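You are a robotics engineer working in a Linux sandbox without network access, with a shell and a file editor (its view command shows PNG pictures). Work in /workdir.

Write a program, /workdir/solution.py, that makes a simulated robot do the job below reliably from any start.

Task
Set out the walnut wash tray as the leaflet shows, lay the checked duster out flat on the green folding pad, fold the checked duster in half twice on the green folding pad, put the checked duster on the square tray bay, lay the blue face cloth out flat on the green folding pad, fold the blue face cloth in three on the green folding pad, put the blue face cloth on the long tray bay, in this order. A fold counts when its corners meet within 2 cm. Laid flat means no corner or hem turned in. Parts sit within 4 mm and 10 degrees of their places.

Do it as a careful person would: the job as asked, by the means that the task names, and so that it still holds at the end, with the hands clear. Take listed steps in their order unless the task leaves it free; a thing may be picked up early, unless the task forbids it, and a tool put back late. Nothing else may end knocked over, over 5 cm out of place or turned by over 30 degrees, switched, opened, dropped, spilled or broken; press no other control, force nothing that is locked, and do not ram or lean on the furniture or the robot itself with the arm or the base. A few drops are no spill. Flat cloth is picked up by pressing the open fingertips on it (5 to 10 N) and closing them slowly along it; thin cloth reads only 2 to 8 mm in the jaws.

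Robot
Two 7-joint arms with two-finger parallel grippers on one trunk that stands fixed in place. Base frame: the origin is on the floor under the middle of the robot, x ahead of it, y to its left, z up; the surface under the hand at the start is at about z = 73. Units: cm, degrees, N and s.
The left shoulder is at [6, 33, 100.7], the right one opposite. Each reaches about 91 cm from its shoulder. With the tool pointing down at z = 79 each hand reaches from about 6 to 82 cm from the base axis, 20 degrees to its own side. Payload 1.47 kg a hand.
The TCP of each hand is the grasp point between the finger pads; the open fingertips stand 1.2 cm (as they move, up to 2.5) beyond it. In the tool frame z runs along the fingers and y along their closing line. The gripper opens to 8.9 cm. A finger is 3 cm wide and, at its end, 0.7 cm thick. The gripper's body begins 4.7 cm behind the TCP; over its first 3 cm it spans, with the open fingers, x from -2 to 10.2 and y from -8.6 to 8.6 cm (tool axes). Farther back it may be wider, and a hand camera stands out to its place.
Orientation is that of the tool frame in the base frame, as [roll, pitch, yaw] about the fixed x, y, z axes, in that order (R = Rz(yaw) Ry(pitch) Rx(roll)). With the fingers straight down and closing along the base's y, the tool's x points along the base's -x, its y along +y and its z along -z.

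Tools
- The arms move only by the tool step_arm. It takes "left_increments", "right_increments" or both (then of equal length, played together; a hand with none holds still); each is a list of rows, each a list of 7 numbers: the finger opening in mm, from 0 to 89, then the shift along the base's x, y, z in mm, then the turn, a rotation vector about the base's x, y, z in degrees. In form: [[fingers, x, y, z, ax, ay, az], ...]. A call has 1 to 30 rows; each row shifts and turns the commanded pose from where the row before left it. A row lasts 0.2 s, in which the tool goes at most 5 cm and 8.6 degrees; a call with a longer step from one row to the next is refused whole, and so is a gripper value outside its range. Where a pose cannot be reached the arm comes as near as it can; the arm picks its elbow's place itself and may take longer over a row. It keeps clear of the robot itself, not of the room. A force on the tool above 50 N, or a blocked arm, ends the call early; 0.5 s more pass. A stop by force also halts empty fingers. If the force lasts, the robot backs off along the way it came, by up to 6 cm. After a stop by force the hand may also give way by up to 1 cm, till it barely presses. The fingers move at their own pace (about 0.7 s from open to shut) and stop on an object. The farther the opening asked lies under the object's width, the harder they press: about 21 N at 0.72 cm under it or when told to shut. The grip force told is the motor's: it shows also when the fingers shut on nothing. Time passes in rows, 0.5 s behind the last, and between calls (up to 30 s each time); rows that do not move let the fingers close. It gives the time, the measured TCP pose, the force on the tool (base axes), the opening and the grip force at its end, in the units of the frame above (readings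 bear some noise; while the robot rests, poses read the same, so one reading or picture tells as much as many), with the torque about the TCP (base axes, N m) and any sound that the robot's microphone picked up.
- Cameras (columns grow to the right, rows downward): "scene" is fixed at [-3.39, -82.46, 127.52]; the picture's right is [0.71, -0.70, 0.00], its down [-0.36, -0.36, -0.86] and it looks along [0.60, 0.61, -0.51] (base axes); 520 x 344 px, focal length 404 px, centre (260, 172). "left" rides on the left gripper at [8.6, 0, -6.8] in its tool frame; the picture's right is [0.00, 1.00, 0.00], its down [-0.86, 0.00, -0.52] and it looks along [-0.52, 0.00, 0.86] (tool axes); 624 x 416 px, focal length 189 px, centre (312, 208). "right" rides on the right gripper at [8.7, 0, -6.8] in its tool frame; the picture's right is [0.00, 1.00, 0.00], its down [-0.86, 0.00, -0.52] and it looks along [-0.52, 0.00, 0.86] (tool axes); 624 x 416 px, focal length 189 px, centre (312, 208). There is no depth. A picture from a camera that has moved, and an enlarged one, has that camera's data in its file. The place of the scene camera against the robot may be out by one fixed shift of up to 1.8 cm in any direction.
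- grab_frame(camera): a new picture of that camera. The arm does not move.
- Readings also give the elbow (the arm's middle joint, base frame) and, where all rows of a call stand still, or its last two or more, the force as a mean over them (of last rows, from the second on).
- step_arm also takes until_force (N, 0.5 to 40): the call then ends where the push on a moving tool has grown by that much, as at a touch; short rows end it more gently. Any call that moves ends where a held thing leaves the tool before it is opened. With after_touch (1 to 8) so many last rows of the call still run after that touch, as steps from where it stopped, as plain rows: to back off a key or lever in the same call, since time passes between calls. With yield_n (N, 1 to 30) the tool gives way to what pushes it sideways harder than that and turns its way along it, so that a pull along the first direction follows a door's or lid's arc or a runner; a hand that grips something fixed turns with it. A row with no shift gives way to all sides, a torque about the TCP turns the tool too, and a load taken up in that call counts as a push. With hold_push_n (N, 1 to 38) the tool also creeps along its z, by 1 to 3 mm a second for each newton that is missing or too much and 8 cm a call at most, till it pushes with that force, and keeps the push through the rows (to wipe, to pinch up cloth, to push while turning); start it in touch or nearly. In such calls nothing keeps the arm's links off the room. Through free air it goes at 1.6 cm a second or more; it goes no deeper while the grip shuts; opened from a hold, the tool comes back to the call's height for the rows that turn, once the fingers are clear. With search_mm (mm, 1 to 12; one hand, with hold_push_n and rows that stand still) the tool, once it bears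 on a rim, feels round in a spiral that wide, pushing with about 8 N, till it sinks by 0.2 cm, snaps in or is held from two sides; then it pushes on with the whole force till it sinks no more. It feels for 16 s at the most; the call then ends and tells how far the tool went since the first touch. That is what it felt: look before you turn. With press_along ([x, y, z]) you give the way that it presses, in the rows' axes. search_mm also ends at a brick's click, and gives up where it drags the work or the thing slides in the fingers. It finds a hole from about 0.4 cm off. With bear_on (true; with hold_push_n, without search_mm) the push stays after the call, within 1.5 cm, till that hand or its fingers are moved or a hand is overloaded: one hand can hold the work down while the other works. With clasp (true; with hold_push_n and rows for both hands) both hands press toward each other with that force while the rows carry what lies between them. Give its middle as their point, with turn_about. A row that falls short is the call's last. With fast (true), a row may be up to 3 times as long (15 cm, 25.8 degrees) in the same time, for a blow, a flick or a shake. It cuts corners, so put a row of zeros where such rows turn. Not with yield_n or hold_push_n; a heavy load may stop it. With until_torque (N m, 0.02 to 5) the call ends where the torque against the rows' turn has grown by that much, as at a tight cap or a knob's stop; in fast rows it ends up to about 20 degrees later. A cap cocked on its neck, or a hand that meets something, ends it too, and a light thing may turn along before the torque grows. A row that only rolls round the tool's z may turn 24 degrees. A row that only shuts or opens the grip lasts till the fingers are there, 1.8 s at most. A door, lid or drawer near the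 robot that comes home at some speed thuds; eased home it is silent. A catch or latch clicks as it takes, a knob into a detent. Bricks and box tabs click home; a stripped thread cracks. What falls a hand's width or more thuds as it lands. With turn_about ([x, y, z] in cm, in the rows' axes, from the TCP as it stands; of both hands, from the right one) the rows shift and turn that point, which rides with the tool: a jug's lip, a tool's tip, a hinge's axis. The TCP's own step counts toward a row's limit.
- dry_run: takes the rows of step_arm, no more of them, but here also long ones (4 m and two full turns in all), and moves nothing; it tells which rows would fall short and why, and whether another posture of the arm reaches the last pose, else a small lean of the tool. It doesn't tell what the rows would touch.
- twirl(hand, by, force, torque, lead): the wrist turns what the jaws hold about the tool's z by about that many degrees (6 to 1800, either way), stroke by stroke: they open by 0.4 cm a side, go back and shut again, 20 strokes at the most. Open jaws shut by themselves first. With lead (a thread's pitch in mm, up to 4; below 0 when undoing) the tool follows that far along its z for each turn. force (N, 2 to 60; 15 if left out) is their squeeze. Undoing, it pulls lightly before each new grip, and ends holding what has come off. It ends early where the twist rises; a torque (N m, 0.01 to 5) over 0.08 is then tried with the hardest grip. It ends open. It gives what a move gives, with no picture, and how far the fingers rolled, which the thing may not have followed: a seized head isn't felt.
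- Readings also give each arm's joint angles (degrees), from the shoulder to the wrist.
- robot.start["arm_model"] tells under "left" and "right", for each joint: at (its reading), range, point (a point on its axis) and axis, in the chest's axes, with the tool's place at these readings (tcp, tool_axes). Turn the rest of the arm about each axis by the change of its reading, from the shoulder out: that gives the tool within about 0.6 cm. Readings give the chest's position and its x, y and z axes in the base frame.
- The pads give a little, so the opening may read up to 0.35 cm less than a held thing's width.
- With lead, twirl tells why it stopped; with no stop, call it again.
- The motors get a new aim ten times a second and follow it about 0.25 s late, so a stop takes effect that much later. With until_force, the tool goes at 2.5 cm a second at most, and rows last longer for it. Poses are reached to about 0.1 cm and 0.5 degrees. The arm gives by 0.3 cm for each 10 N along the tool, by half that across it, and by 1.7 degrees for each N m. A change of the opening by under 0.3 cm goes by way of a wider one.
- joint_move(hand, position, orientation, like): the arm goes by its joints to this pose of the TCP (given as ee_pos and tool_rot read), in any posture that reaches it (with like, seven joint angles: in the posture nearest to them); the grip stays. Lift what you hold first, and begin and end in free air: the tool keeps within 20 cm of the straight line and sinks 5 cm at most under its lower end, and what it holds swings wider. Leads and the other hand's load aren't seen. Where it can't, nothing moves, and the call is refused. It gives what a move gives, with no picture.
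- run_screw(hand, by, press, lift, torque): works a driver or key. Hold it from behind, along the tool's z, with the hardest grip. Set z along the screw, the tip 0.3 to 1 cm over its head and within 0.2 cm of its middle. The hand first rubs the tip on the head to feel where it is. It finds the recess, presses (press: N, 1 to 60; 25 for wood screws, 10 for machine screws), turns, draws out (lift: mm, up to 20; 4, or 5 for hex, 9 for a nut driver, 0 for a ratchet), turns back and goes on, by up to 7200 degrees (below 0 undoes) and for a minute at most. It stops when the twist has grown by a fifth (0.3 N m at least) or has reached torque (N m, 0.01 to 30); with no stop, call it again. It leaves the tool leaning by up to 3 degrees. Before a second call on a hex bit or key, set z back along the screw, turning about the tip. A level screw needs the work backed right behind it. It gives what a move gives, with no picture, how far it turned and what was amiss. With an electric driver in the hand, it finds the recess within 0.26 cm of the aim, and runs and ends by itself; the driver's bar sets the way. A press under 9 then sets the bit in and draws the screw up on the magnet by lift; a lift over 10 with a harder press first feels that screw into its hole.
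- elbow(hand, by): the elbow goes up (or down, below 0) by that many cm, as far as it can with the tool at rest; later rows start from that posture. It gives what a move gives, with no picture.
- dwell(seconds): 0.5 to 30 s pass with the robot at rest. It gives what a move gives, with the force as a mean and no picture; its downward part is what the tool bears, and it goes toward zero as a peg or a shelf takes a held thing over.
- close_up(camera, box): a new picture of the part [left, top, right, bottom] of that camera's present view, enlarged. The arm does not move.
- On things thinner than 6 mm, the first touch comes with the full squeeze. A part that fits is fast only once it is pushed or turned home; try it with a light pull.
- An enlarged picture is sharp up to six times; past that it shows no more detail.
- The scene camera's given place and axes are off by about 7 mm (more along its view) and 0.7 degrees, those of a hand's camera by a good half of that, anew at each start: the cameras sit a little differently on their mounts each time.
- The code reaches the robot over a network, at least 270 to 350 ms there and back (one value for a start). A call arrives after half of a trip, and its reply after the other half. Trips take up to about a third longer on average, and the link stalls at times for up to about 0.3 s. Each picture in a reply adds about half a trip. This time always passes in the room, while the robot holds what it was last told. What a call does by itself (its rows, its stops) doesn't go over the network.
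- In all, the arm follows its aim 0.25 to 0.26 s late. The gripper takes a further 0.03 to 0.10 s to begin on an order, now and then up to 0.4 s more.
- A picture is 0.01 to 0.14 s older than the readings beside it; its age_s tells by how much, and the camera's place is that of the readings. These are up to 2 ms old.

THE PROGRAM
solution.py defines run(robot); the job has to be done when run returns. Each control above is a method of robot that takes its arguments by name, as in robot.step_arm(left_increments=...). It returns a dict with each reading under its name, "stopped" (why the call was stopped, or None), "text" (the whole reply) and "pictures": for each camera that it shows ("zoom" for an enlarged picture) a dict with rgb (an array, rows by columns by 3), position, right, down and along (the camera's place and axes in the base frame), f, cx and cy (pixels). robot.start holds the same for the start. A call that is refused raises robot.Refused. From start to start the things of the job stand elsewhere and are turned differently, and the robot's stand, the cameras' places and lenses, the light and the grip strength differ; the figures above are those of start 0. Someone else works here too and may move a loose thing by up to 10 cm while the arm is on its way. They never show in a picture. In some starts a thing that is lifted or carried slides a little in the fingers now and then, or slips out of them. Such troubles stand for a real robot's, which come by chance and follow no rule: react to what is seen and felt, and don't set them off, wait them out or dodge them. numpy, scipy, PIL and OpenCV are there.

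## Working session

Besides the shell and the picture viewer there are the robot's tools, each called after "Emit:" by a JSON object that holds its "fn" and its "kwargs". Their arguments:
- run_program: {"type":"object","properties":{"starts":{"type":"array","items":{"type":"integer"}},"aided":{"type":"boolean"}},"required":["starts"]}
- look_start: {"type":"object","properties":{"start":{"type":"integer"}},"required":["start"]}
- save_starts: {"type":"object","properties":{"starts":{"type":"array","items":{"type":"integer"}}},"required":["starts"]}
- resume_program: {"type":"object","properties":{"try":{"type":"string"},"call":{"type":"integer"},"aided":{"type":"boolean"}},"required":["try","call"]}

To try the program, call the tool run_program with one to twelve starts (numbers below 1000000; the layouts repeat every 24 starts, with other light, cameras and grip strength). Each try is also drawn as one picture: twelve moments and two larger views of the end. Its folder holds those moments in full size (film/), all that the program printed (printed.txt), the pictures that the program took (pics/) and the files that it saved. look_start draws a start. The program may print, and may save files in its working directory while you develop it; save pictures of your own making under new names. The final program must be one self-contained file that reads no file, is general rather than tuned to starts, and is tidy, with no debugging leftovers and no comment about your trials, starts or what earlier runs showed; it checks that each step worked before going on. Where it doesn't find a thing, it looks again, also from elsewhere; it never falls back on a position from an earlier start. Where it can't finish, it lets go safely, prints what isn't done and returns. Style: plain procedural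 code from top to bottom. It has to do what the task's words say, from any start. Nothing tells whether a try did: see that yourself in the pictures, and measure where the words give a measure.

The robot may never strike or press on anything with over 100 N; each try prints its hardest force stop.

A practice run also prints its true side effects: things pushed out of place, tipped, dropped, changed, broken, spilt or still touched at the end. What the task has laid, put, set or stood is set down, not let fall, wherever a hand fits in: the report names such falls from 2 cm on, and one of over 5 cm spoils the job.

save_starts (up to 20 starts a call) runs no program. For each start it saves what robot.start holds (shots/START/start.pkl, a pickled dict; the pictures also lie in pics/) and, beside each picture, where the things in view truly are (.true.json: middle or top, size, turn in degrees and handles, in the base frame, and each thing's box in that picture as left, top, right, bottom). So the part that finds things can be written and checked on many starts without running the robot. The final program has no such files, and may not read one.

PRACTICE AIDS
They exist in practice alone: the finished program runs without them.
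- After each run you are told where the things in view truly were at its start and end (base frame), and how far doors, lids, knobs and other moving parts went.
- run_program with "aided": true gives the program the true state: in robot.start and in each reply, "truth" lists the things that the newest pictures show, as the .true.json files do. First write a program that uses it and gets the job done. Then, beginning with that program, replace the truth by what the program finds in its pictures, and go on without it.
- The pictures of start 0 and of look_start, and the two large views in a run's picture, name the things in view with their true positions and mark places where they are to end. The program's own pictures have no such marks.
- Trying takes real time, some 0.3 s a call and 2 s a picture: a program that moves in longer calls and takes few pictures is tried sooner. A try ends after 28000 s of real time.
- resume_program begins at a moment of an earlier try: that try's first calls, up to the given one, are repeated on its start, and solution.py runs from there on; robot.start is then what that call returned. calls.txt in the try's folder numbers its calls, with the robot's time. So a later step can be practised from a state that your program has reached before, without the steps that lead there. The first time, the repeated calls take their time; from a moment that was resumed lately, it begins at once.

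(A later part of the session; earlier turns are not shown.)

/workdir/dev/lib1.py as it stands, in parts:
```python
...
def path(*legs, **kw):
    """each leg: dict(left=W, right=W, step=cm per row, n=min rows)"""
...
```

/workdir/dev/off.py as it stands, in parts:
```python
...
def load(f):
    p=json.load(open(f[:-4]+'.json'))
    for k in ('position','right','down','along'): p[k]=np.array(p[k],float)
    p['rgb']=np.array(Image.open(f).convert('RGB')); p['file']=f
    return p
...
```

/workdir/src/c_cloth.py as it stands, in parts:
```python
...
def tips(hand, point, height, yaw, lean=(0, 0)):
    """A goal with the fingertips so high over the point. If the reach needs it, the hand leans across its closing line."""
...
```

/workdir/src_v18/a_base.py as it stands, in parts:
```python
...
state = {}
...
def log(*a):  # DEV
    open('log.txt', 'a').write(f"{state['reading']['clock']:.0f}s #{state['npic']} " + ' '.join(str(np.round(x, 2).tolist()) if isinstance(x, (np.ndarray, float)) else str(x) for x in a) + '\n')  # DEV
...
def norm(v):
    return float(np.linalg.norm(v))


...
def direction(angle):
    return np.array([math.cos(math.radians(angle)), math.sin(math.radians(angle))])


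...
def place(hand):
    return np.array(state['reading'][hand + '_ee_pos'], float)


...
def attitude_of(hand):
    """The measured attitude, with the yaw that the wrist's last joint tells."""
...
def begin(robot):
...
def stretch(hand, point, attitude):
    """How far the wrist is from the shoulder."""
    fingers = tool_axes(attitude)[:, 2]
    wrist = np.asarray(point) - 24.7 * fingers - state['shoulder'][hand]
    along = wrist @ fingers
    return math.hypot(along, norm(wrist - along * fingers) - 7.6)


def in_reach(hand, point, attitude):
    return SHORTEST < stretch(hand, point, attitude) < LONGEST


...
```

View /workdir/dev/m.png

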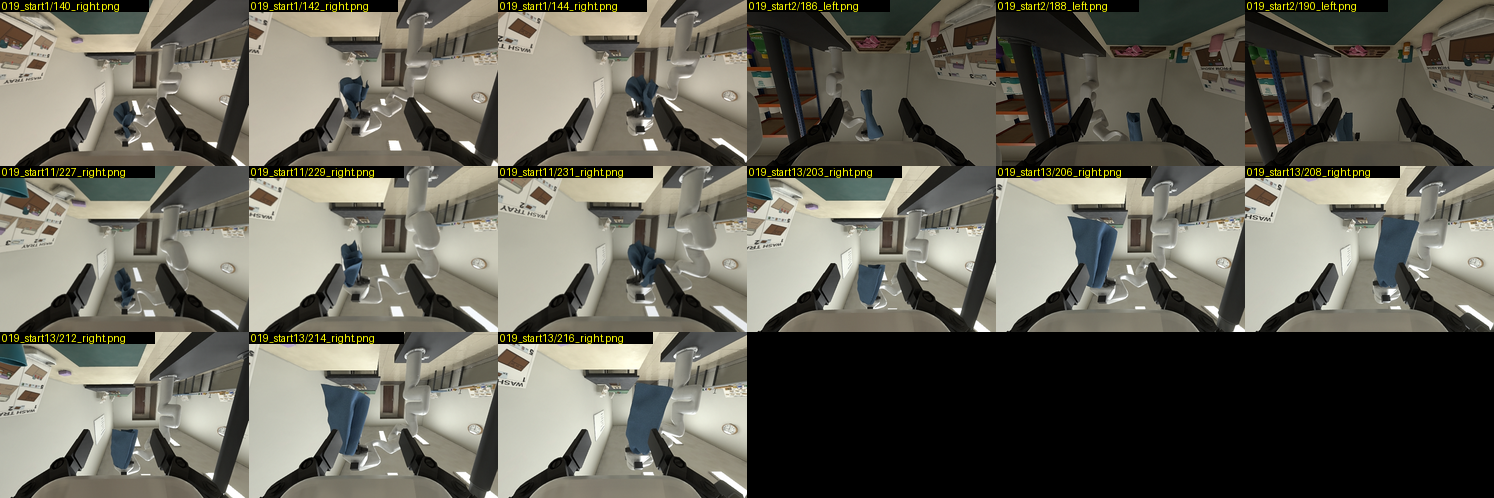

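```bash
cd /workdir; cat src/b_tray.py
```

```text
# ---------------------------------------------------------------- the tray and its parts

# rim: height of the outline that is seen from above; hold: height of the fingertips when it is set in;
# place: in the tray's frame, as the leaflet shows it; floor: the level it stands on there.
Part = namedtuple('Part', 'length width height rim hold place floor red blue')
DISH, SOAP = 'white soap dish', 'lilac guest soap'
PARTS = {
    DISH: Part(9.0, 5.6, 2.4, 2.2, 1.4, (11.97, 10.36), 73.6, (-0.04, 0.1), (-0.125, 0.02)),
    SOAP: Part(7.0, 4.0, 2.4, 1.9, 1.35, (11.97, 10.36), 74.8, (0.06, 0.24), (0.07, 0.3)),
    'teal tooth mug': Part(5.5, 5.5, 8.5, 8.5, 4.6, (12.04, 0.48), 73.6, (-4, -0.3), (-0.06, 0.2)),
    'pink lotion bottle': Part(3.0, 3.0, 7.2, 5.3, 2.6, (5.77, 0.05), 73.6, (0.14, 1.0), (-0.11, 0.1)),
    'orange shower gel bottle': Part(3.0, 3.0, 7.2, 5.3, 2.6, (5.77, 6.23), 73.6, (0.3, 0.9), (-4, -0.7)),
    'green shampoo bottle': Part(3.0, 3.0, 7.2, 5.3, 2.6, (5.77, 12.39), 73.6, (-1.2, -0.25), (-1.4, -0.33)),
}
TRAY_TOP = 74.8
TRAY_HALF = 15.8
RECESS_DEPTH = 1.2
SQUARE_BAY, LONG_BAY = (-14.9, 2.5, -2.4, 14.98), (-14.9, 14.9, -14.96, -3.18)
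RECESSES = (SQUARE_BAY, LONG_BAY, (9.12, 14.92, 5.78, 14.98), (9.12, 14.92, -2.38, 3.38),
            (4.22, 7.42, 10.84, 14.04), (4.22, 7.42, 4.68, 7.88), (4.22, 7.42, -1.5, 1.7))
LOOK_Z = 96.0
PECKS = [(0, 0), (0, 0)] + [((0.08 + k / 70) * math.cos(2.4 * k), (0.08 + k / 70) * math.sin(2.4 * k)) for k in range(12)]


def placed(pose, points):
    """Points given in the frame of a pose (x, y, turn), in the base frame."""
    ahead = direction(pose[2])
    return pose[:2] + np.asarray(points, float) @ np.array([ahead, left_of(ahead)])


def rectangle(near, far, right, left, spacing):
    """Points along the sides of a rectangle, and their outward normals."""
    ends, points, normals = np.array([[near, right], [far, right], [far, left], [near, left]]), [], []
    for first, last in zip(ends, np.roll(ends, -1, 0)):
        count = math.ceil(norm(last - first) / spacing)
        points += [first + (last - first) * (i + 0.5) / count for i in range(count)]
        normals += [-left_of(unit(last - first))] * count
    return np.array(points), np.array(normals)


def use(hand):
    """Sends the other hand out of the way."""
    other = OTHER[hand]
    if norm(place(other) - park(other)[0]) > 5:
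        move({other: goal(at(place(other), max(place(other)[2], 92)))}, {other: park(other)})


def look_down(hand, point, z=LOOK_Z, yaw=180):
    use(hand)
    move({hand: goal(at(place(hand), max(place(hand)[2], 87)))}, {hand: viewpoint(at(point, z), 0, yaw, 15)})
    return close_up(hand, at(point, TABLE_Z), 0.58 * (z - TABLE_Z))


def walnut(red, blue):
    return (red > 0.2) & (red < 0.7) & (blue < -0.24) & (blue > -0.8)


def fit_tray(pic, tray):
    """The tray's pose from the steps down into its recesses, starting from a pose that is nearly right."""
    points, normals = (np.concatenate(both) for both in zip(*(rectangle(*box, 0.5) for box in RECESSES)))
    red, blue, green = hues(pic, 0.5)
    for reach in (0.7, 0.35, 0.3):
        steps = np.arange(-reach, reach, 0.02)
        lines = placed(tray, points[:, None] + normals[:, None] * steps[:, None])
        lines = np.dstack([lines, np.full(lines.shape[:2], TRAY_TOP)])
        rise = gaussian_filter1d(sample(pic, green, lines), 2, axis=1, order=1)
        seen = walnut(sample(pic, red, lines), sample(pic, blue, lines)).mean(1) > 0.8
        seen &= np.nan_to_num(rise.max(1)) > 0.7
        if seen.sum() < 60:
            return None
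        edges = lines[seen, rise[seen].argmax(1), :2]
        result = least_squares(lambda pose: ((edges - placed(pose, points[seen]))
                                             * (placed(pose, normals[seen]) - pose[:2])).sum(1) / 0.03, tray, loss='cauchy')
        tray = result.x
    log('tray', tray, int(seen.sum()), float(np.median(abs(result.fun))))  # DEV
    return tray if np.median(abs(result.fun)) < 2 else None


def find_tray():
    for shift in ((0, -36), (0, -48), (-8, -28), (10, -36)):
        pic = look_down('right', state['pad'][:2] + shift, 110)
        for patch in patches(walnut(*hues(pic, 1.5)[:2]), 3000):
            middle, size, turn = cv2.minAreaRect(on_plane(pic, border(patch), TRAY_TOP).astype(np.float32))
            tray = fit_tray(pic, np.array([*middle, nearest_turn(turn, 0, 90)]))
            if tray is not None and max(abs(np.array(size) - 2 * TRAY_HALF)) < 3:
                tray = fit_tray(look_down('right', placed(tray, (9, 7))), tray)
            if tray is not None:
                state['tray'] = tray
                return
    raise Trouble('the tray was not found')


def white(red, blue, green):
    return (red > -0.04) & (red < 0.1) & (blue > -0.125) & (blue < 0.08) & (green > 110)


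def find_leaflet():
    """Notes the two ends of the line on which the leaflet stands."""
    pad = state['pad'][:2]
    for shift in ((18, -4), (10, -4), (18, -16)):
        look_down('right', pad + shift, 112)
        pic = picture('right')
        beyond = on_plane(pic, all_pixels(pic), TABLE_Z)[..., 0] > pad[0] + 22
        for patch in patches(white(*hues(pic)) & beyond, 1500)[:1]:
            line = on_plane(pic, border(patch), TABLE_Z)
            strips = np.round(line[:, 1])
            foot = np.array([[line[strips == y, 0].min(), y] for y in np.unique(strips)])
            foot = foot[abs(foot[:, 0] - np.percentile(foot[:, 0], 30)) < 2]
            slope = least_squares(lambda k: foot[:, 0] - k[0] * foot[:, 1] - k[1], [0, np.median(foot[:, 0])], loss='cauchy', f_scale=0.2)
            ends = foot[abs(slope.fun) < 0.5, 1][[0, -1]] + [-0.5, 0.5]
            log('leaflet', np.c_[np.polyval(slope.x, ends), ends] - pad)  # DEV
            if ends[1] - ends[0] > 30:
                state['leaflet'] = np.c_[np.polyval(slope.x, ends), ends]
                return
    raise Trouble('the leaflet was not found')


def level_under(name, point):
    """The level on which the part would stand there."""
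    if max(abs(point - state['tray'][:2])) < TRAY_HALF:
        return PARTS[name].floor
    return PAD_Z if max(abs(point - state['pad'][:2])) < PAD_HALF else TABLE_Z


def on_leaflet(point):
    right, left = state['leaflet']
    return cross(point - right, unit(left - right)) > 0 and right[1] + 4 < point[1] < left[1]


def part_mask(colours, name):
    part, (red, blue, green) = PARTS[name], colours
    mask = (red > part.red[0]) & (red < part.red[1]) & (blue > part.blue[0]) & (blue < part.blue[1])
    return cv2.medianBlur((mask & (green > (125 if name == DISH else 20))).astype(np.uint8), 3)


def spot(pic, colours, name, tolerance):
    """The pose (x, y, turn) of the standing part in the picture, and its outline's size; or None."""
    part, mask, nadir, best = PARTS[name], part_mask(colours, name), pic['position'][:2], None
    size, bottle = np.array([part.length, part.width]), 'bottle' in name
    for patch in patches(cv2.morphologyEx(mask, cv2.MORPH_CLOSE, np.ones((5, 5), np.uint8)), 40)[:12]:
        pixels = border(patch)
        if (pixels < 2).any() or (pixels > np.array(mask.shape[::-1]) - 2).any():
            continue
        level = level_under(name, on_plane(pic, pixels.mean(0), PAD_Z + part.rim))
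        line = on_plane(pic, pixels, level + part.rim)
        _, sides, turn = cv2.minAreaRect(line.astype(np.float32))
        turn = heading(line.mean(0) - nadir) if part.length == part.width else turn + 90 * (sides[1] > sides[0])
        frame, depth = np.array([direction(turn), left_of(direction(turn))]), pic['position'][2] - level
        low, high = ((line - nadir) @ frame.T).min(0), ((line - nadir) @ frame.T).max(0)
        if bottle:    # the cap hides the far side of the shoulder
            high[0] += 1.2 * np.clip((low[0] + high[0]) / 2 / (depth - part.rim) - 0.08, 0, 1)
        middle = np.where(low > 0, high - size / 2, np.where(high < 0, low + size / 2, (low + high) / 2))
        flank = np.maximum(abs(middle) - size / 2, 0) * part.rim / depth
        misfit = (np.maximum(size - (high - low), high - low - size - flank) / size).max()
        pose = np.r_[nadir + middle @ frame, turn]
        cap = np.array([at(pose[:2] + 0.4 * direction(angle), level + part.height) for angle in range(0, 360, 45)])
        if bottle:
            whole = white(*(sample(pic, image, cap) for image in colours)).mean() > 0.45
        else:
            whole = patch.sum() > 0.6 * cv2.contourArea(cv2.convexHull(pixels.astype(np.float32)))
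        if misfit < tolerance and whole and not on_leaflet(pose[:2]) and (best is None or misfit < best[0]):
            best = misfit, pose, high - low
    return best and best[1:]


def spot_lying(pic, name):
    """The middle of a bottle's body that lies on its side, and the direction of its cap; or None."""
    colours = hues(pic)
    mask = part_mask(colours, name) > 0
    points = on_plane(pic, all_pixels(pic), PAD_Z + 1.5)
    for patch in patches(mask, 25)[:12]:
        body = points[mask & (np.linalg.norm(points - points[patch].mean(0), axis=2) < 6)]
        middle, sides, turn = cv2.minAreaRect(body.astype(np.float32))
        way = direction(turn + 90 * (sides[1] > sides[0]))
        if not (4.6 < max(sides) < 6.8 and 2.2 < min(sides) < 3.8) or on_leaflet(np.array(middle)):
            continue
        ends = [[at(middle + sign * way * (max(sides) / 2 + beyond), PAD_Z + 2) for beyond in np.arange(0.3, 1.2, 0.1)]
                for sign in (1, -1)]
        first, second = white(*(sample(pic, image, ends) for image in colours)).mean(1)
        log('lying?', np.array(middle), np.array(sides), way, float(first), float(second), 'true', truth(name))  # DEV
        if abs(first - second) > 0.3:
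            return np.array(middle), way * np.sign(first - second)
    return None


def survey(hand, point, z=LOOK_Z):
    """Looks down from over the point and notes where things stand. Returns the picture and the parts in it."""
    pic, seen = look_down(hand, point, z), []
    colours = hues(pic)
    for name in state['loose']:
        found = spot(pic, colours, name, 0.3)
        if found:
            state['parts'][name] = found[0]
            seen.append(name)
    return pic, seen


def nearer_hand(point):
    return 'right' if on_pad(point) or point[1] < 0 else 'left'


def measure(name):
    """Measures the standing part from straight above where it was last seen. Returns a picture and its pose, or None."""
    for _ in range(3):
        point = state['parts'][name][:2]
        hand = nearer_hand(point)
        pic, seen = survey(hand, point)
        if name in seen and norm(state['parts'][name][:2] - point) > 1.2:
            continue
        near = close_up(hand, at(point, PAD_Z + PARTS[name].rim), PARTS[name].length / 2 + 3)
        found = spot(near, hues(near, 1.2), name, 0.14)
        if found:
            state['parts'][name] = found[0]
            log('part', name.split()[0], found[0], found[1], 'true', truth(name))  # DEV
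            return pic, found[0]
        break
    return None


def find_part(name):
    """If the part is not where it was, it is looked for all over the table. A bottle that has fallen over is stood up."""
    pad = state['pad'][:2]
    found = name in state['parts'] and measure(name)
    for shift in ((0, -10), (21, -23), (21, 13), (4, -36), (16, -46), (10, 32), (-8, 8)):
        if found:
            break
        pic, seen = survey(nearer_hand(pad + shift), pad + shift, 108)
        found = name in seen and measure(name)
        lying = not found and 'bottle' in name and spot_lying(pic, name)
        lying = lying and spot_lying(look_down(nearer_hand(lying[0]), lying[0]), name)
        if lying:
            stand_up(name, *lying)
            found = measure(name)
    if not found:
        raise Trouble('the %s was not found' % name)
    return found


def obstacles(*left_out):
    """Points on the leaflet, the tray's edge, the heaps of cloth and the parts."""
    points = [at(foot + [0.48 * rise, 0], TABLE_Z + rise) for rise in range(0, 28, 2) for foot in np.linspace(*state['leaflet'], 24)]
    if 'tray' not in left_out:
        points += [at(p, TRAY_TOP) for p in placed(state['tray'], rectangle(*[-TRAY_HALF, TRAY_HALF] * 2, 1)[0])]
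    for name, pose in state['parts'].items():
        part = PARTS[name]
        ring = [part.width / 2 * direction(angle) for angle in range(0, 360, 20)] if part.length == part.width \
            else rectangle(-part.length / 2, part.length / 2, -part.width / 2, part.width / 2, 0.7)[0]
        if name not in left_out:
            points += [at(p, level_under(name, pose[:2]) + z) for p in placed(pose, ring) for z in np.arange(part.height, 0, -1.5)]
    return np.vstack([points, *state['heaps']])


def finger_reach(opening):
    """How far the fingertips stand beyond the TCP at this opening (cm)."""
    return TIP - 1.3 * (opening / 8.9) ** 3.5


def clearance(point, attitude, opening, points):
    """The least distance of the points from fingers, knuckles, body and camera."""
    local = (points - point) @ tool_axes(attitude)
    local[:, 1] = abs(local[:, 1])
    half, tip = opening / 2, finger_reach(opening)
    boxes = np.array([[-1.5, 0, tip - 1.1, 1.5, half + 0.75, tip], [-1.5, 0, tip - 5, 1.5, half + 1.7, tip - 1.1],
                      [-1.5, 0, -9, 1.5, half + 3.4, tip - 5], [-0.8, 0, -9, 0.8, 5.3 + 0.8 * half, tip - 6.2],
                      [-3.3, 0, -20, 3.3, 5.3, -4.7], [6.8, 0, -11, 11, 2.5, -6.6], [-6, 0, -12.5, 0, 2, -8.3]])
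    outside = np.maximum(boxes[:, None, :3] - local, local - boxes[:, None, 3:])
    return (np.linalg.norm(outside.clip(0), axis=2) + outside.max(2).clip(max=0)).min()


def plan_fetch(name, pose):
    """The room, hand, TCP, attitude, width and opening of the grip with most room and least lean."""
    part, level, options = PARTS[name], level_under(name, pose[:2]), []
    points = obstacles(name, *(['tray', DISH] if level > PAD_Z else []))
    points = points[np.linalg.norm(points[:, :2] - pose[:2], axis=1) < 22]
    if part.length == part.width:
        grips, rolls = [(yaw, part.width) for yaw in range(-30, 390, 15)], [0]
    else:
        sides = (part.width, part.length)
        grips = [(pose[2] % 180 + 90 * k, sides[k % 2]) for k in range(-3, 5) if sides[k % 2] < 8]
        rolls = range(-12, 13, 4)
    for hand, (yaw, width), pitch, roll in itertools.product(HANDS, grips, range(-40, 41, 5), rolls):
        attitude = np.r_[yaw, pitch * direction(yaw) + roll * left_of(direction(yaw))]
        frame, opening = tool_axes(attitude), min(width + 1.8, 8.7)
        low = max(part.hold - 1.2, 0.35) if level <= PAD_Z else part.hold
        point = at(pose, level + low + 1.5 * abs(frame[2, 0]) + (opening / 2 + 0.3) * abs(frame[2, 1]) - finger_reach(width) * frame[2, 2])
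        point[:2] -= 1.2 * frame[:2, 2]
        if in_range(hand, point, yaw) and in_reach(hand, point + 3 * UP, attitude) and in_reach(hand, point, attitude):
            cost = 0.015 * abs(pitch) + 0.06 * abs(roll) + 0.001 * abs(yaw - 180) + 0.3 * (width > 6) + 0.15 * (hand != nearer_hand(pose[:2]))
            options.append((cost, hand, point, attitude, width, opening))
    best = None
    for cost, hand, point, attitude, width, opening in sorted(options, key=lambda option: option[0]):
        if best and cost > best[0]:
            break
        room = min(clearance(point - back * tool_axes(attitude)[:, 2], attitude, opening, points) for back in (0, 3, 6))
        if not best or cost + 2 * max(1.2 - room, 0) < best[0]:
            best = cost + 2 * max(1.2 - room, 0), room, hand, point, attitude, width, opening
    if not best:
        raise Trouble('the %s is out of reach' % name)
    log('fetch', name.split()[0], *best[2:], 'room', float(best[1]))  # DEV
    return best[1:]


def take(hand, name, point, attitude, width, opening):
    """Goes down along the fingers, feeling for anything in the way, and shuts them on the part."""
    fingers = tool_axes(attitude)[:, 2]
    above = point + fingers * (87 - point[2]) / fingers[2]
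    use(hand)
    move({hand: goal(at(place(hand), max(place(hand)[2], 87)))}, {hand: goal(above, attitude[0], attitude[1:], 10 * opening)})
    if move({hand: goal(point), 'step': 0.5}, until_force=6):
        raise Trouble('something is in the way of the fingers')
    move({hand: goal(point, grip=10 * width - 3), 'rows': 3, 'ease': True}, {hand: goal(grip=0), 'rows': 2})
    log('took', jaws(hand), place(hand) - point)  # DEV
    if abs(jaws(hand) - width + 0.1) > 0.5:
        raise Trouble('the %s is not in the jaws' % name)
    pose, closing = state['parts'][name], unit(at(axes(hand)[:, 1], 0))
    offset = place(hand) - at(pose, level_under(name, pose[:2]))
    state['held'] = hand, name, offset - ((place(hand) - point) @ closing) * closing, attitude


def carry(end, level, turn):
    """Carries the held part, feeling for anything in its way, to over the end, and turns it.
    Returns the TCP's offset from the part's foot."""
    hand, name, offset, attitude = state['held']
    part, start, points = PARTS[name], (place(hand) - offset)[:2], obstacles(name, 'tray')
    turned = np.r_[attitude[0] + turn, placed(np.r_[0, 0, turn], attitude[1:])]
    after = at(placed(np.r_[0, 0, turn], offset[:2]), offset[2])
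    radius = part.width / 2 if part.length == part.width else math.hypot(part.length, part.width) / 2

    def is_free(via, z):
        for share in np.linspace(0.1, 1, 8):
            for foot, lag, pose in ((start + (via - start) * share, offset, attitude),
                                    (via + (end - via) * share, offset + (after - offset) * share, attitude + (turned - attitude) * share)):
                if (clearance(at(foot, z) + lag, pose, jaws(hand), points) < 0.7
                        or (np.linalg.norm(points[points[:, 2] > z - 1.2, :2] - foot, axis=1) < radius + 1).any()):
                    return False
        return True

    vias = [start + 8 * direction(heading(end - start) + angle) for angle in (0, 30, -30, 60, -60, 90, -90)]
    via, z = next(((via, z) for z in (max(76.4, level + 1.6), 77.8, 80, 82.2) for via in vias if is_free(via, z)), (start, 84))
    log('carry', z, via - start)  # DEV
    width = jaws(hand)
    move({hand: goal(at(start, z) + offset), 'step': 1.5})
    for share in (0, 0.34, 0.67, 1):
        lag, pose = offset + (after - offset) * share, attitude + (turned - attitude) * share
        touched = move({hand: goal(at(via + (end - via) * share, z) + lag, pose[0], pose[1:]), 'step': 1}, until_force=4)
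        state['held'] = hand, name, lag, pose
        if touched or jaws(hand) < width - 0.4:
            raise Trouble('the %s has slid down in the jaws, or met something' % name)
    return after


def release():
    """Opens the jaws a little and draws them off the part."""
    hand = state.pop('held')[0]
    fingers = axes(hand)[:, 2]
    move({hand: goal(grip=min(10 * jaws(hand) + 13, 89)), 'rows': 3},
         {hand: goal(place(hand) - 3 * fingers), 'step': 1.5}, {hand: goal(at(place(hand) - 5 * fingers, 88))})


def free_place(name, ahead=2):
    points, liked = obstacles(name)[:, :2], state['pad'][:2] + [ahead, -3]
    spots = [liked + [x, y] for x in range(-9, 10, 3) for y in range(-6, 10, 3)]
    return min(spots, key=lambda p: norm(p - liked) - 10 * min(np.linalg.norm(points - p, axis=1).min(), 10))


def set_down():
    """Lowers the held part until it stands, and lets go."""
    hand, name, offset, _ = state['held']
    foot = (place(hand) - offset)[:2]
    move({hand: goal(at(foot, PAD_Z - 1.3) + offset), 'step': 0.3}, until_force=3)
    log('stood', place(hand) - at(foot, PAD_Z) - offset, jaws(hand))  # DEV
    state['parts'][name] = np.r_[foot, state['parts'][name][2]]
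    release()


def stand_up(name, middle, way):
    """Takes a lying bottle with the fingers slanting towards its foot, and turns it upright over the pad."""
    state['parts'][name] = np.r_[middle, 0]
    level, points, grips = level_under(name, middle), obstacles(name, 'tray'), []
    for hand in HANDS:
        attitude = np.r_[nearest_turn(heading(way) + 180, bearing(hand, middle) + 180, 360), -25 * way]
        point = at(middle + 0.5 * way, level + 1.0) - TIP * tool_axes(attitude)[:, 2]
        if in_range(hand, point, attitude[0]):
            grips.append((in_reach(hand, point, attitude), hand == nearer_hand(middle), hand, point, attitude))
    hand, point, attitude = max(grips)[2:]
    if clearance(point, attitude, 4.8, points) < 0:
        raise Trouble('the %s lies where the fingers have no room' % name)
    take(hand, name, point, attitude, 3.0, 4.8)
    end = free_place(name, 8)
    attitude = np.r_[180, 65 * AHEAD]
    offset = at(0.5 * AHEAD, 3.2) - TIP * tool_axes(attitude)[:, 2]
    move({hand: goal(at(point, 85 if level > PAD_Z else 80)), 'step': 2}, {hand: goal(at(end, place(hand)[2] + 6)), 'step': 2},
         {hand: goal(at(end, PAD_Z + 5) + offset, 180, (0, 0))}, {hand: goal(lean=attitude[1:])})
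    state['held'] = hand, name, offset, attitude
    set_down()


def label_heading(name, middle):
    """The direction in which the label of a bottle on the pad faces, from views all round it."""
    part, angles = PARTS[name], np.arange(0, 360, 2)
    outward = np.array([direction(angle) for angle in angles])
    skin = np.array([[at(middle + 1.5 * way, PAD_Z + z) for z in np.arange(1.7, 3.5, 0.2)] for way in outward])
    facing, paper = [], []
    for yaw in (300, 180, 60):
        move({'right': goal(at(middle - 9 * direction(yaw), 84), yaw, (0, 0), 89)})
        pic = close_up('right', at(middle, PAD_Z + 3), 4)
        red, blue, _ = hues(pic)
        facing.append(outward @ unit(pic['position'][:2] - middle))
        paper.append((np.hypot(sample(pic, red, skin) - 0.05, sample(pic, blue, skin) + 0.08) < 0.17).mean(1))
    paper = np.array(paper)[np.argmax(facing, 0), np.arange(len(angles))]
    log('paper', ''.join(str(int(9 * p)) for p in paper[::2]))  # DEV
    window = np.abs(nearest_turn(angles[:, None] - angles, 0, 360)) < 70
    near = window[np.argmax(window @ paper)] & (paper > 0.5)
    if near.sum() < 20:
        raise Trouble('the label of the %s is not seen' % name)
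    return heading(outward[near].sum(0))


def peck(point, rim):
    """Lifts the held part off what it rests on, and lowers it at the point. Returns the height at which it stops."""
    move({'right': goal(at(aim('right'), max(place('right')[2], rim + 0.3)))}, {'right': goal(at(point, rim + 0.45))})
    move({'right': goal(at(point, rim - 0.5)), 'step': 0.12}, {'right': goal(at(point, rim - 1.5)), 'step': 0.2}, until_force=3)
    return place('right')[2]


def lower_into(name, seat):
    """The held part first feels the recess's rim, since it may have slid in the jaws.
    Then it is lowered into the recess; while it lands on the rim, it is tried a little aside."""
    move({'right': goal(seat + 0.8 * UP - at(AHEAD, 0)), 'step': 0.25}, until_force=3)
    rim = max(place('right')[2], seat[2] + RECESS_DEPTH - 0.1)
    log('rim', place('right') - seat)  # DEV
    for shift in PECKS:
        rim = max(rim, peck(seat[:2] + shift, rim))
        log('peck', place('right') - seat)  # DEV
        if place('right')[2] < rim - 0.5:
            break
    else:
        move({'right': goal(), 'rows': 3}, hold_push_n=8, search_mm=5)
        log('search', place('right') - seat)  # DEV
    if place('right')[2] > rim - 0.5:
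        raise Trouble('the %s did not go in' % name)
    if place('right')[2] > rim - RECESS_DEPTH + 0.25:
        move({'right': goal(at(aim('right'), rim - RECESS_DEPTH)), 'step': 0.15}, until_force=8)
        log('home', place('right') - seat)  # DEV


def set_in(name, pose):
    """Takes the part from the pad with upright fingers, and sets it into its place in the tray."""
    part, tray = PARTS[name], state['tray']
    end = placed(tray, part.place)
    if name == SOAP:
        end = state['parts'][DISH][:2]
    if part.length > part.width:
        grips = [(nearest_turn(pose[2], yaw, 180), tray[2] + put) for yaw in (90, 270) for put in (90, 270)]
    else:
        turn = tray[2] + 180 - label_heading(name, pose[:2]) if 'bottle' in name else 0
        grips = [(nearest_turn(put - turn, 215, 360), put) for put in range(30, 340, 10)]
        log('label', float(tray[2] + 180 - turn))  # DEV
    points, lift = obstacles(name, 'tray', DISH), part.hold + finger_reach(part.width)

    def cost(grip):
        room = min(clearance(at(pose, PAD_Z + lift), [grip[0], 0, 0], part.width + 1.8, points),
                   clearance(at(end, part.floor + lift), [grip[1], 0, 0], part.width + 1.3, points))
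        return abs(grip[1] - grip[0]) + abs(grip[1] - 180) - 400 * min(room, 1.2)

    yaw, put = min((grip for grip in grips if in_range('right', pose, grip[0]) and in_range('right', end, grip[1])), key=cost)
    take('right', name, at(pose, PAD_Z + lift), np.array([yaw, 0, 0]), part.width, part.width + 1.8)
    seat = at(end, part.floor) + carry(end - AHEAD, part.floor + RECESS_DEPTH, put - yaw)
    lower_into(name, seat)
    state['parts'][name] = np.r_[end, tray[2] + 90]
    release()


def sits(name, pic, pose):
    """Whether the part is down in its place."""
    part, tray = PARTS[name], fit_tray(pic, state['tray'])
    if tray is None or norm(placed(tray, part.place) - placed(state['tray'], part.place)) > 0.15:
        find_tray()
        tray = state['tray']
    state['tray'] = tray
    turn = abs(nearest_turn(pose[2] - tray[2] - 90, 0, 180)) * (part.length > part.width)
    log('sits?', pose[:2] - placed(tray, part.place), float(turn))  # DEV
    return norm(pose[:2] - placed(tray, part.place)) < 0.3 and turn < 6


def free_the_hands():
    """After a mishap: sets what is still held down on the pad, and lifts the hands clear."""
    try:
        if 'held' in state and jaws(state['held'][0]) > 1:
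            hand, name, offset, _ = state['held']
            if not on_pad(place(hand) - offset):
                z = place(hand)[2] + 4
                move({hand: goal(at(place(hand), z)), 'step': 1.5}, {hand: goal(at(free_place(name) + offset[:2], z)), 'step': 2})
            set_down()
    except Trouble:
        pass
    if 'held' in state:
        hand, name, offset, _ = state.pop('held')
        state['parts'][name] = np.r_[(place(hand) - offset)[:2], 0]
    for hand in HANDS:
        if place(hand)[2] < 86:
            move({hand: goal(grip=min(10 * jaws(hand) + 13, 89)), 'rows': 3}, {hand: goal(at(place(hand), 88)), 'step': 2})


def on_pad(point):
    return max(abs(point[:2] - state['pad'][:2])) < PAD_HALF - 4


def fetch(name, pose):
    """Brings the part to the pad; or first its neighbour, if that leaves the fingers no room."""
    room, hand, *grip = plan_fetch(name, pose)
    gaps = {other: norm(state['parts'][other][:2] - pose[:2]) for other in state['loose']
            if other != name and other in state['parts'] and not on_pad(state['parts'][other])}
    if room < 0.3 and gaps and min(gaps.values()) < 10:
        name = min(gaps, key=gaps.get)
        room, hand, *grip = plan_fetch(name, find_part(name)[1])
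    take(hand, name, *grip)
    carry(free_place(name), PAD_Z, 0)
    set_down()


def set_out_part(name):
    """The part is fetched to the pad, where it can be measured and taken exactly, and from there goes into the tray."""
    for _ in range(10):
        try:
            pic, pose = find_part(name)
            if level_under(name, pose[:2]) > PAD_Z and sits(name, pic, pose):
                state['loose'].remove(name)
                return
            if on_pad(pose):
                set_in(name, pose)
            else:
                fetch(name, pose)
        except Trouble as trouble:
            log('TROUBLE', trouble)  # DEV
            free_the_hands()
    raise Trouble('the %s is not in its place' % name)


def set_out_tray():
    state.update(parts={}, heaps=[], loose=list(PARTS))
    find_tray()
    find_leaflet()
    pad = state['pad'][:2]
    survey('right', pad + [21, -23], 108)
    survey('left', pad + [21, 13], 108)
    pic = picture('left')
    for cloth in CLOTH_SIZE:
        mask = cloth_mask(pic, cloth)
        if mask is not None:
            state['heaps'].append([at(p, 75) for p in on_plane(pic, all_pixels(pic)[::4, ::4][mask[::4, ::4]], 75)])
    log('survey', [(k.split()[0], (v[:2] - truth(k)[:2]).round(1).tolist()) for k, v in state['parts'].items()])  # DEV
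    for name in PARTS:
        set_out_part(name)
```

```bash
cd /workdir; cat dev/mock.py dev/ed.py; cp -r src src_v19
```

```text
import sys,pickle,numpy as np,os,traceback
sys.path.insert(0,'/workdir'); os.chdir('/tmp')
import solution as s
from scipy.spatial.transform import Rotation as R
s.log=lambda *a:print("   ",*a) if "short of" in str(a[0]) and a[1] else 0; s.tell=lambda *a:0; s.tidy_posture=lambda *a:0; s.peek=s.view=lambda *a:0
class Robot:
    class Refused(Exception): pass
    def __init__(r):
        r.start=pickle.load(open('/workdir/shots/0/start.pkl','rb')); r.r={k:v for k,v in r.start.items() if k not in('pictures','truth')}; r.notes={}; r.t=0
    def note(r,k,v,worst=max):
        key=(r.tag,k); r.notes[key]=worst(r.notes.get(key,v),v)
    def step_arm(r,left_increments=None,right_increments=None,**o):
        rows={'left':left_increments,'right':right_increments}; n=len(left_increments or right_increments); assert 0<n<=30
        r.r=dict(r.r)
        for i in range(n):
            F={}
            for h in s.HANDS:
                if rows[h]:
                    w=np.array(rows[h][i]); assert np.isfinite(w).all() and np.linalg.norm(w[1:4])<=(150 if o.get('fast') else 50) and np.linalg.norm(w[4:])<=8.6
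                    r.r[h+'_ee_pos']=(np.array(r.r[h+'_ee_pos'])+w[1:4]/10).tolist()
                    r.r[h+'_tool_rot']=(R.from_rotvec(w[4:],degrees=True)*R.from_euler('xyz',r.r[h+'_tool_rot'],degrees=True)).as_euler('xyz',degrees=True).tolist()
                    r.r[h+'_width']=max(w[0]/10,0.2)
                M=R.from_euler('xyz',r.r[h+'_tool_rot'],degrees=True).as_matrix(); p=np.array(r.r[h+'_ee_pos']); F[h]=p,M
                f=M[:,2]; lean=s.unit(f[:2])*np.degrees(np.arccos(min(1,-f[2]))); T=R.from_rotvec([-lean[1],lean[0],0],degrees=True).as_matrix()@M@s.FINGERS_DOWN
                att=np.r_[s.nearest_turn(s.heading(T[:,0]),s.state['attitude'][h][0],360),lean]
                st=s.stretch(h,p,att)
                if st>63.2: r.note(h[0]+'far',round(st,1))
                if st<18.3: r.note(h[0]+'near',round(st,1),min)
                d=abs(s.nearest_turn(att[0]-s.bearing(h,p)-180,0,360))
                if d>170: r.note(h[0]+'wrist',round(d))
                if r.pts is not None:
                    c=s.clearance(p,att,r.r[h+'_width'],r.pts)
                    if c<1.0: r.note(h[0]+'clear',round(c,1),min)
                low=min((p+M@[x,y,z])[2] for x,y,z in ((11,2.5,-6.6),(11,-2.5,-6.6),(-6,2,-8.3),(-6,-2,-8.3),(0,6.5,-3.7),(0,-6.5,-3.7)))
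                if low<74.7: r.note(h[0]+'low',round(low,1),min)
                if np.linalg.norm(lean)>48 and p[2]<80: r.note(h[0]+'lean',round(np.linalg.norm(lean)))
                F[h]=p,M,att
            pl,Ml,_=F['left']; G=np.array([pl+Ml@[x,y,z] for x,y,z in [(x,y,z) for x in(-6,0,11) for y in(-2,2) for z in(-8.3,-12)]+[(x,y,z) for x in(-3.3,3.3) for y in(-5.3,0,5.3) for z in (-4.7,-12,-20)]])
            c=s.clearance(F['right'][0],F['right'][2],r.r['right_width'],G)
            if c<2.5: r.note('hands',(round(float(c),1),F['left'][0].round().tolist(),F['left'][2].round().tolist(),F['right'][0].round().tolist(),F['right'][2].round().tolist()),min)
        r.t+=0.2*n+0.9
        return dict(r.r,text='ok',stopped=None,pictures={})
def rect(c,a,b,turn=0):
    return s.placed(np.r_[c,turn],s.rectangle(-a/2,a/2,-b/2,b/2,0.1)[0])
for P in ((50.5,-11.5),(45.5,-6.5),(40.5,-6.5),(50.5,-1.5),(40.5,8.5),(45.5,3.5),(50.5,8.5)):
    r=Robot(); r.tag='start'; r.pts=None; s.begin(r); P=np.array(P); S=s.state
    S.update(pad=np.r_[P,0],tray=np.r_[P+[0,-36],0],heaps=[],leaflet=np.array([P+[31,-25],P+[31,20]]),flip={'left':0,'right':0})
    S['parts']={k:np.r_[P+[0,-36]+v.place,90] for k,v in s.PARTS.items()}
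    s.move({h:s.park(h) for h in s.HANDS}); r.notes={}; r.pts=s.obstacles('tray'); W=s.work_place(); D,B=s.DUSTER,s.FACE_CLOTH
    s.close_up=lambda *a:None; s.picture=lambda h:None
    def low(h,c,d):
        top=s.place(s.OTHER[h]); s.move({h:s.goal(top+[0,8*s.SIDE[h],-33],s.OUTWARD[h],s.inward(h,70),0)}); return 36
    s.take_lowest_point=low
    def do(tag,f,*a):
        o=s.outline; s.outline=lambda *a:None; s.look_at(D,P); s.outline=o
        r.tag=tag; t=r.t
        try: f(*a)
        except Exception: print(tag,traceback.format_exc()[-400:])
        r.tag='look'; s.move({h:s.goal(s.at(s.place(h),max(s.place(h)[2],84))) for h in s.HANDS})
    e=np.array([max(P[0]-12,33),P[1]]); tri=np.array([e+[0,-18],e+[18,0],e+[0,18]])
    s.outline=lambda *a: np.vstack([np.linspace(p,q,int(10*s.norm(q-p)),endpoint=False) for p,q in zip(tri,np.roll(tri,-1,0))])
    do('heap',s.lay_from_heap,D,rect(P+[-8,26],14,15,20))
    for k in range(4):
        L=rect(W,27,27,8); do('relay%d'%k,s.lay_again,D,L,*s.hems(s.quadrangle(L))[k],(1,-1)[k//2])
    for k in(1,-1): do('drag%d'%k,s.draw_smooth,D,rect(W-[3*k,0],27,27,3),k*s.AHEAD)
    S.update(tilt=3,layers=2)
    do('F1',s.fold_once,D,rect(W,28,28,3)); C=np.array([max(P[0]-1.5,44)-5,P[1]+2])
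    s.cloth_mask=lambda *a:np.zeros((2,2)); s.sample=lambda *a:np.zeros(3)
    do('F2',s.fold_again,D,rect(C,14,28))
    do('book',s.fold_in_four,D,rect(W,28,28,3),5.5,1)
    do('sbook',s.fold_strip_like_a_book,D,rect(C,14,28),5.5)
    do('B',s.fold_again_by_line,D,rect(C,14,28),0.8,1.2)
    do('sled',s.draw_into_square_bay,D,rect(C+[0,7],14,14),-s.LEFT)
    do('sled2',s.draw_into_square_bay,D,rect(np.array([max(P[0]-4,42)-1.5,P[1]+2]),14,14),-s.AHEAD)
    do('Z',s.fold_in_three,B,rect(W,26,26,3))
    do('slingL',s.sling_into_long_bay,B,rect(W+[0,8.7*(1 if P[1]<0 else -1)],26,9))
    do('anyhow',s.put_down_anyhow)
    T={}
    for (t,k),v in r.notes.items(): T.setdefault(t,[]).append(f'{k}={v}')
    for t,v in T.items(): print('  ',t,*v)
class Ed:
    def __init__(s,p): s.p='/workdir/src/'+p; s.s=open(s.p).read()
    def rep(s,a,b):
        assert s.s.count(a)==1,(a,s.s.count(a)); s.s=s.s.replace(a,b)
    def fn(s,name,new):
        """replace a whole top-level function"""
        i=s.s.index('def '+name+'('); j=s.s.find('\n\n\n',i); j=len(s.s.rstrip('\n')) if j<0 else j
        if new: s.s=s.s[:i]+new.strip('\n')+s.s[j:]
        else: s.s=s.s[:i]+s.s[j+3:]
    def save(s): open(s.p,'w').write(s.s)
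```

```bash
cd /workdir; cat > /tmp/r.py <<'E'
import sys,pickle,numpy as np
sys.path.insert(0,'/workdir'); import solution as s
st=pickle.load(open('/workdir/shots/0/start.pkl','rb'))
class R: start=st
s.begin(R); print(s.state['shoulder'])
for P in ((50.5,-11.5),(45.5,-6.5),(50.5,-6.5),(40.5,-6.5),(50.5,-1.5)):
  P=np.array(P); c=P+[0,-45.07]
  for turn in (0,-8,-16):
    out=[]
    for lean in (15,25,35,45):
        for sh in np.arange(0,16,0.1):
            p=c+[-9.5-1.5,sh]; way=s.direction(turn)
            pt,yaw,tilt,_=s.tips('left',p,1.2,90+turn,lean*way)
            if s.in_reach('left',pt,np.r_[yaw,tilt]): break
        out.append((lean,round(float(sh),1),tilt.round().tolist()))
    print(P,turn,out)
E
python3 /tmp/r.py; grep -h "short of" runs/019_start*/log.txt; python3 - <<'E'
import json,glob
for k in range(24):
    f=glob.glob(f'/workdir/shots/{k}/pics/*scene*.true.json')
    if not f: continue
    T=json.load(open(f[0])); T=T if isinstance(T,list) else T.get('things',T)
    print(k,[(t['name'].split()[0],t.get('centre'),t.get('yaw')) for t in T if 'tray' in t['name'] and 'bay' not in t['name'] or 'pad' in t['name']])
E
```

```text
{'left': array([  6.  ,  33.  , 100.71]), 'right': array([  6.  , -33.  , 100.71])}
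[ 50.5 -11.5] 0 [(15, 9.1, [15.0, -56.0]), (25, 9.1, [25.0, -52.0]), (35, 9.1, [35.0, -50.0]), (45, 9.1, [45.0, -54.0])]
[ 50.5 -11.5] -8 [(15, 9.3, [7.0, -58.0]), (25, 9.1, [18.0, -55.0]), (35, 9.1, [28.0, -52.0]), (45, 9.2, [38.0, -50.0])]
[ 50.5 -11.5] -16 [(15, 10.0, [-1.0, -58.0]), (25, 9.1, [9.0, -61.0]), (35, 9.1, [21.0, -54.0]), (45, 9.2, [33.0, -49.0])]
[45.5 -6.5] 0 [(15, 2.2, [15.0, -54.0]), (25, 2.2, [25.0, -52.0]), (35, 2.2, [35.0, -52.0]), (45, 2.3, [45.0, -54.0])]
[45.5 -6.5] -8 [(15, 2.3, [7.0, -58.0]), (25, 2.2, [18.0, -53.0]), (35, 2.2, [28.0, -52.0]), (45, 2.2, [38.0, -56.0])]
[45.5 -6.5] -16 [(15, 2.7, [-1.0, -58.0]), (25, 2.2, [10.0, -57.0]), (35, 2.2, [21.0, -54.0]), (45, 2.3, [32.0, -51.0])]
[50.5 -6.5] 0 [(15, 4.1, [15.0, -56.0]), (25, 4.1, [25.0, -52.0]), (35, 4.1, [35.0, -50.0]), (45, 4.1, [45.0, -54.0])]
[50.5 -6.5] -8 [(15, 4.3, [7.0, -58.0]), (25, 4.1, [18.0, -55.0]), (35, 4.1, [28.0, -52.0]), (45, 4.2, [38.0, -50.0])]
[50.5 -6.5] -16 [(15, 5.0, [-1.0, -58.0]), (25, 4.1, [9.0, -61.0]), (35, 4.1, [21.0, -54.0]), (45, 4.2, [33.0, -49.0])]
[40.5 -6.5] 0 [(15, 0.6, [15.0, -56.0]), (25, 0.6, [25.0, -54.0]), (35, 0.6, [35.0, -56.0]), (45, 0.9, [45.0, -56.0])]
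[40.5 -6.5] -8 [(15, 0.6, [7.0, -58.0]), (25, 0.6, [18.0, -55.0]), (35, 0.7, [28.0, -52.0]), (45, 0.7, [38.0, -56.0])]
[40.5 -6.5] -16 [(15, 0.9, [-1.0, -58.0]), (25, 0.6, [9.0, -59.0]), (35, 0.7, [22.0, -52.0]), (45, 0.7, [31.0, -55.0])]
[50.5 -1.5] 0 [(15, 0.0, [15.0, -46.0]), (25, 0.0, [25.0, -42.0]), (35, 0.0, [35.0, -40.0]), (45, 0.0, [45.0, -42.0])]
[50.5 -1.5] -8 [(15, 0.0, [8.0, -50.0]), (25, 0.0, [19.0, -43.0]), (35, 0.0, [30.0, -41.0]), (45, 0.0, [40.0, -40.0])]
[50.5 -1.5] -16 [(15, 0.0, [-1.0, -58.0]), (25, 0.0, [12.0, -47.0]), (35, 0.0, [24.0, -42.0]), (45, 0.0, [35.0, -41.0])]
742s #71 short of the bay 0.0 [15.06, -55.98]
575s #54 short of the bay 0.0 [15.01, -7.98]
768s #63 short of the bay 0.0 [14.99, -6.02]
539s #50 short of the bay 0.0 [14.99, -52.0]
647s #57 short of the bay 0.0 [15.0, -12.01]
523s #50 short of the bay 0.0 [15.0, -6.0]
617s #58 short of the bay 0.0 [15.01, -3.97]
613s #52 short of the bay 2.4 [14.87, -54.04]
811s #66 short of the bay 0.0 [15.07, -37.97]
473s #51 short of the bay 0.9 [15.12, -49.96]
711s #56 short of the bay 0.9 [15.14, -51.96]
0 [('green', None, 90.0), ('walnut', [50.5, -47.5, 73.9], -90.0)]
1 [('green', None, 90.0), ('walnut', [50.5, -37.5, 73.9], -90.0)]
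2 [('green', None, 90.0), ('walnut', [40.5, -27.5, 73.9], -90.0)]
3 [('green', None, 90.0), ('walnut', [45.5, -42.5, 73.9], -90.0)]
4 [('green', None, 90.0), ('walnut', [45.5, -37.5, 73.9], -90.0)]
5 [('green', None, 90.0), ('walnut', [40.5, -37.5, 73.9], -90.0), ('wash', [82.1, -2.0, 86.3], -88.0)]
6 [('green', None, 90.0), ('walnut', [40.5, -42.5, 73.9], -90.0)]
7 [('green', None, 90.0), ('walnut', [45.5, -32.5, 73.9], -90.0)]
8 [('green', None, 90.0)]
9 [('green', None, 90.0), ('walnut', [40.5, -42.5, 73.9], -90.0), ('wash', [82.4, -9.2, 86.3], -93.0)]
10 [('green', None, 90.0), ('walnut', [45.5, -27.5, 73.9], -90.0), ('wash', [85.9, 3.7, 86.3], -88.0)]
11 [('green', None, 90.0), ('walnut', [40.5, -27.5, 73.9], -90.0)]
12 [('green', None, 90.0), ('walnut', [50.5, -37.5, 73.9], -90.0), ('wash', [92.9, -5.0, 86.3], -90.0)]
13 [('green', None, 90.0), ('walnut', [50.5, -37.5, 73.9], -90.0)]
14 [('green', None, 90.0), ('walnut', [50.5, -37.5, 73.9], -90.0)]
15 [('green', None, 90.0), ('walnut', [50.5, -27.5, 73.9], -90.0)]
16 [('green', None, 90.0), ('walnut', [40.5, -27.5, 73.9], -90.0), ('wash', [82.9, 5.0, 86.3], -90.0)]
17 [('green', None, 90.0), ('walnut', [45.5, -42.5, 73.9], -90.0)]
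18 [('green', None, 90.0), ('walnut', [45.5, -32.5, 73.9], -90.0)]
19 [('green', None, 90.0), ('walnut', [45.5, -32.5, 73.9], -90.0)]
20 [('green', None, 90.0), ('walnut', [45.5, -42.5, 73.9], -90.0)]
21 [('green', None, 90.0), ('walnut', [40.5, -37.5, 73.9], -90.0)]
22 [('green', None, 90.0), ('walnut', [50.5, -32.5, 73.9], -90.0), ('wash', [92.9, 0.0, 86.3], -90.0)]
23 [('green', None, 90.0), ('walnut', [40.5, -37.5, 73.9], -90.0), ('wash', [82.9, -5.0, 86.3], -90.0)]
```

```bash
cd /workdir; cat > /tmp/r2.py <<'E'
import pickle,numpy as np,glob
from scipy.spatial.transform import Rotation as R
st=pickle.load(open('/workdir/shots/0/start.pkl','rb')); m=st['arm_model']['left']
P=np.array(m['point']);A=np.array(m['axis']);q0=np.array(m['at'])
print(P.round(1)); print(A.round(2)); print(m['tcp'])
for q in (60,40,30,25,20,15,10,0):
    w=P[3]+R.from_rotvec(A[3]*(q-q0[3]),degrees=True).apply(P[5]-P[3]); print(q,np.linalg.norm(w-P[1]).round(2))
import sys; sys.path.insert(0,'/workdir'); import solution as s
class Rb: start=st
s.begin(Rb)
best=[]
for f in glob.glob('/workdir/runs/01[4-9]*/log.pkl'):
    for r in pickle.load(open(f,'rb')):
        if 'left_ee_pos' in r and r['left_joint angles'][3]<50:
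            s.state['reading']=r; best.append((r['left_joint angles'][3],round(s.stretch('left',s.place('left'),s.attitude_of('left')),1),r['left_ee_pos'],r['left_joint angles'],f[14:25]))
for b in sorted(best)[:6]+sorted(best)[10::12][:6]: print(b)
E
python3 /tmp/r2.py; grep -h early runs/019*/log.txt | cut -d' ' -f6- | sed 's/[0-9.]\+/N/g' | sort | uniq -c
```

```text
[[ 6.  33.   0. ]
 [ 6.  33.   0. ]
 [ 2.5 36.  28.9]
 [ 7.1 33.6 29.7]
 [37.6 17.1 24.4]
 [37.6 17.1 24.4]
 [44.3 13.4 14.7]]
[[ 0.    0.   -1.  ]
 [ 0.65  0.76  0.  ]
 [ 0.12 -0.1  -0.99]
 [ 0.47  0.88 -0.03]
 [-0.82  0.45  0.37]
 [ 0.48  0.88  0.  ]
 [ 0.    0.    1.  ]]
[44.29, 13.43, -0.32]
60 61.54
40 64.17
30 64.76
25 64.87
20 64.86
15 64.73
10 64.47
0 63.6
(24.2, 50.3, [51.97, 6.66, 79.39], [18.7, 84.9, 70.7, 24.2, 117.9, -96.0, -141.2], '017_start16')
(25.1, 50.3, [52.08, 6.68, 78.81], [18.1, 85.8, 73.6, 25.1, 114.8, -95.9, -140.5], '017_start16')
(25.4, 50.1, [52.39, 6.55, 76.7], [18.6, 86.3, 67.3, 25.4, 119.3, -92.2, -141.1], '017_start16')
(25.5, 50.3, [51.96, 6.66, 80.03], [18.1, 83.9, 69.9, 25.5, 119.1, -96.1, -140.7], '017_start16')
(26.3, 50.2, [52.14, 6.7, 77.97], [17.4, 86.7, 75.7, 26.3, 112.5, -95.4, -139.4], '017_start16')
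(26.6, 50.3, [52.12, 6.72, 78.4], [17.2, 86.3, 75.6, 26.6, 112.8, -95.7, -139.2], '017_start16')
(44.1, 62.4, [41.11, -44.39, 77.0], [45.8, 87.7, 36.8, 44.1, -68.0, 0.3, 8.3], '016_start1/')
     14 (row N: joint N at its end (N is at the shoulder); short by N cm and N degrees)
     10 (row N: the arm would meet the other arm; short by N cm and N degrees)
```

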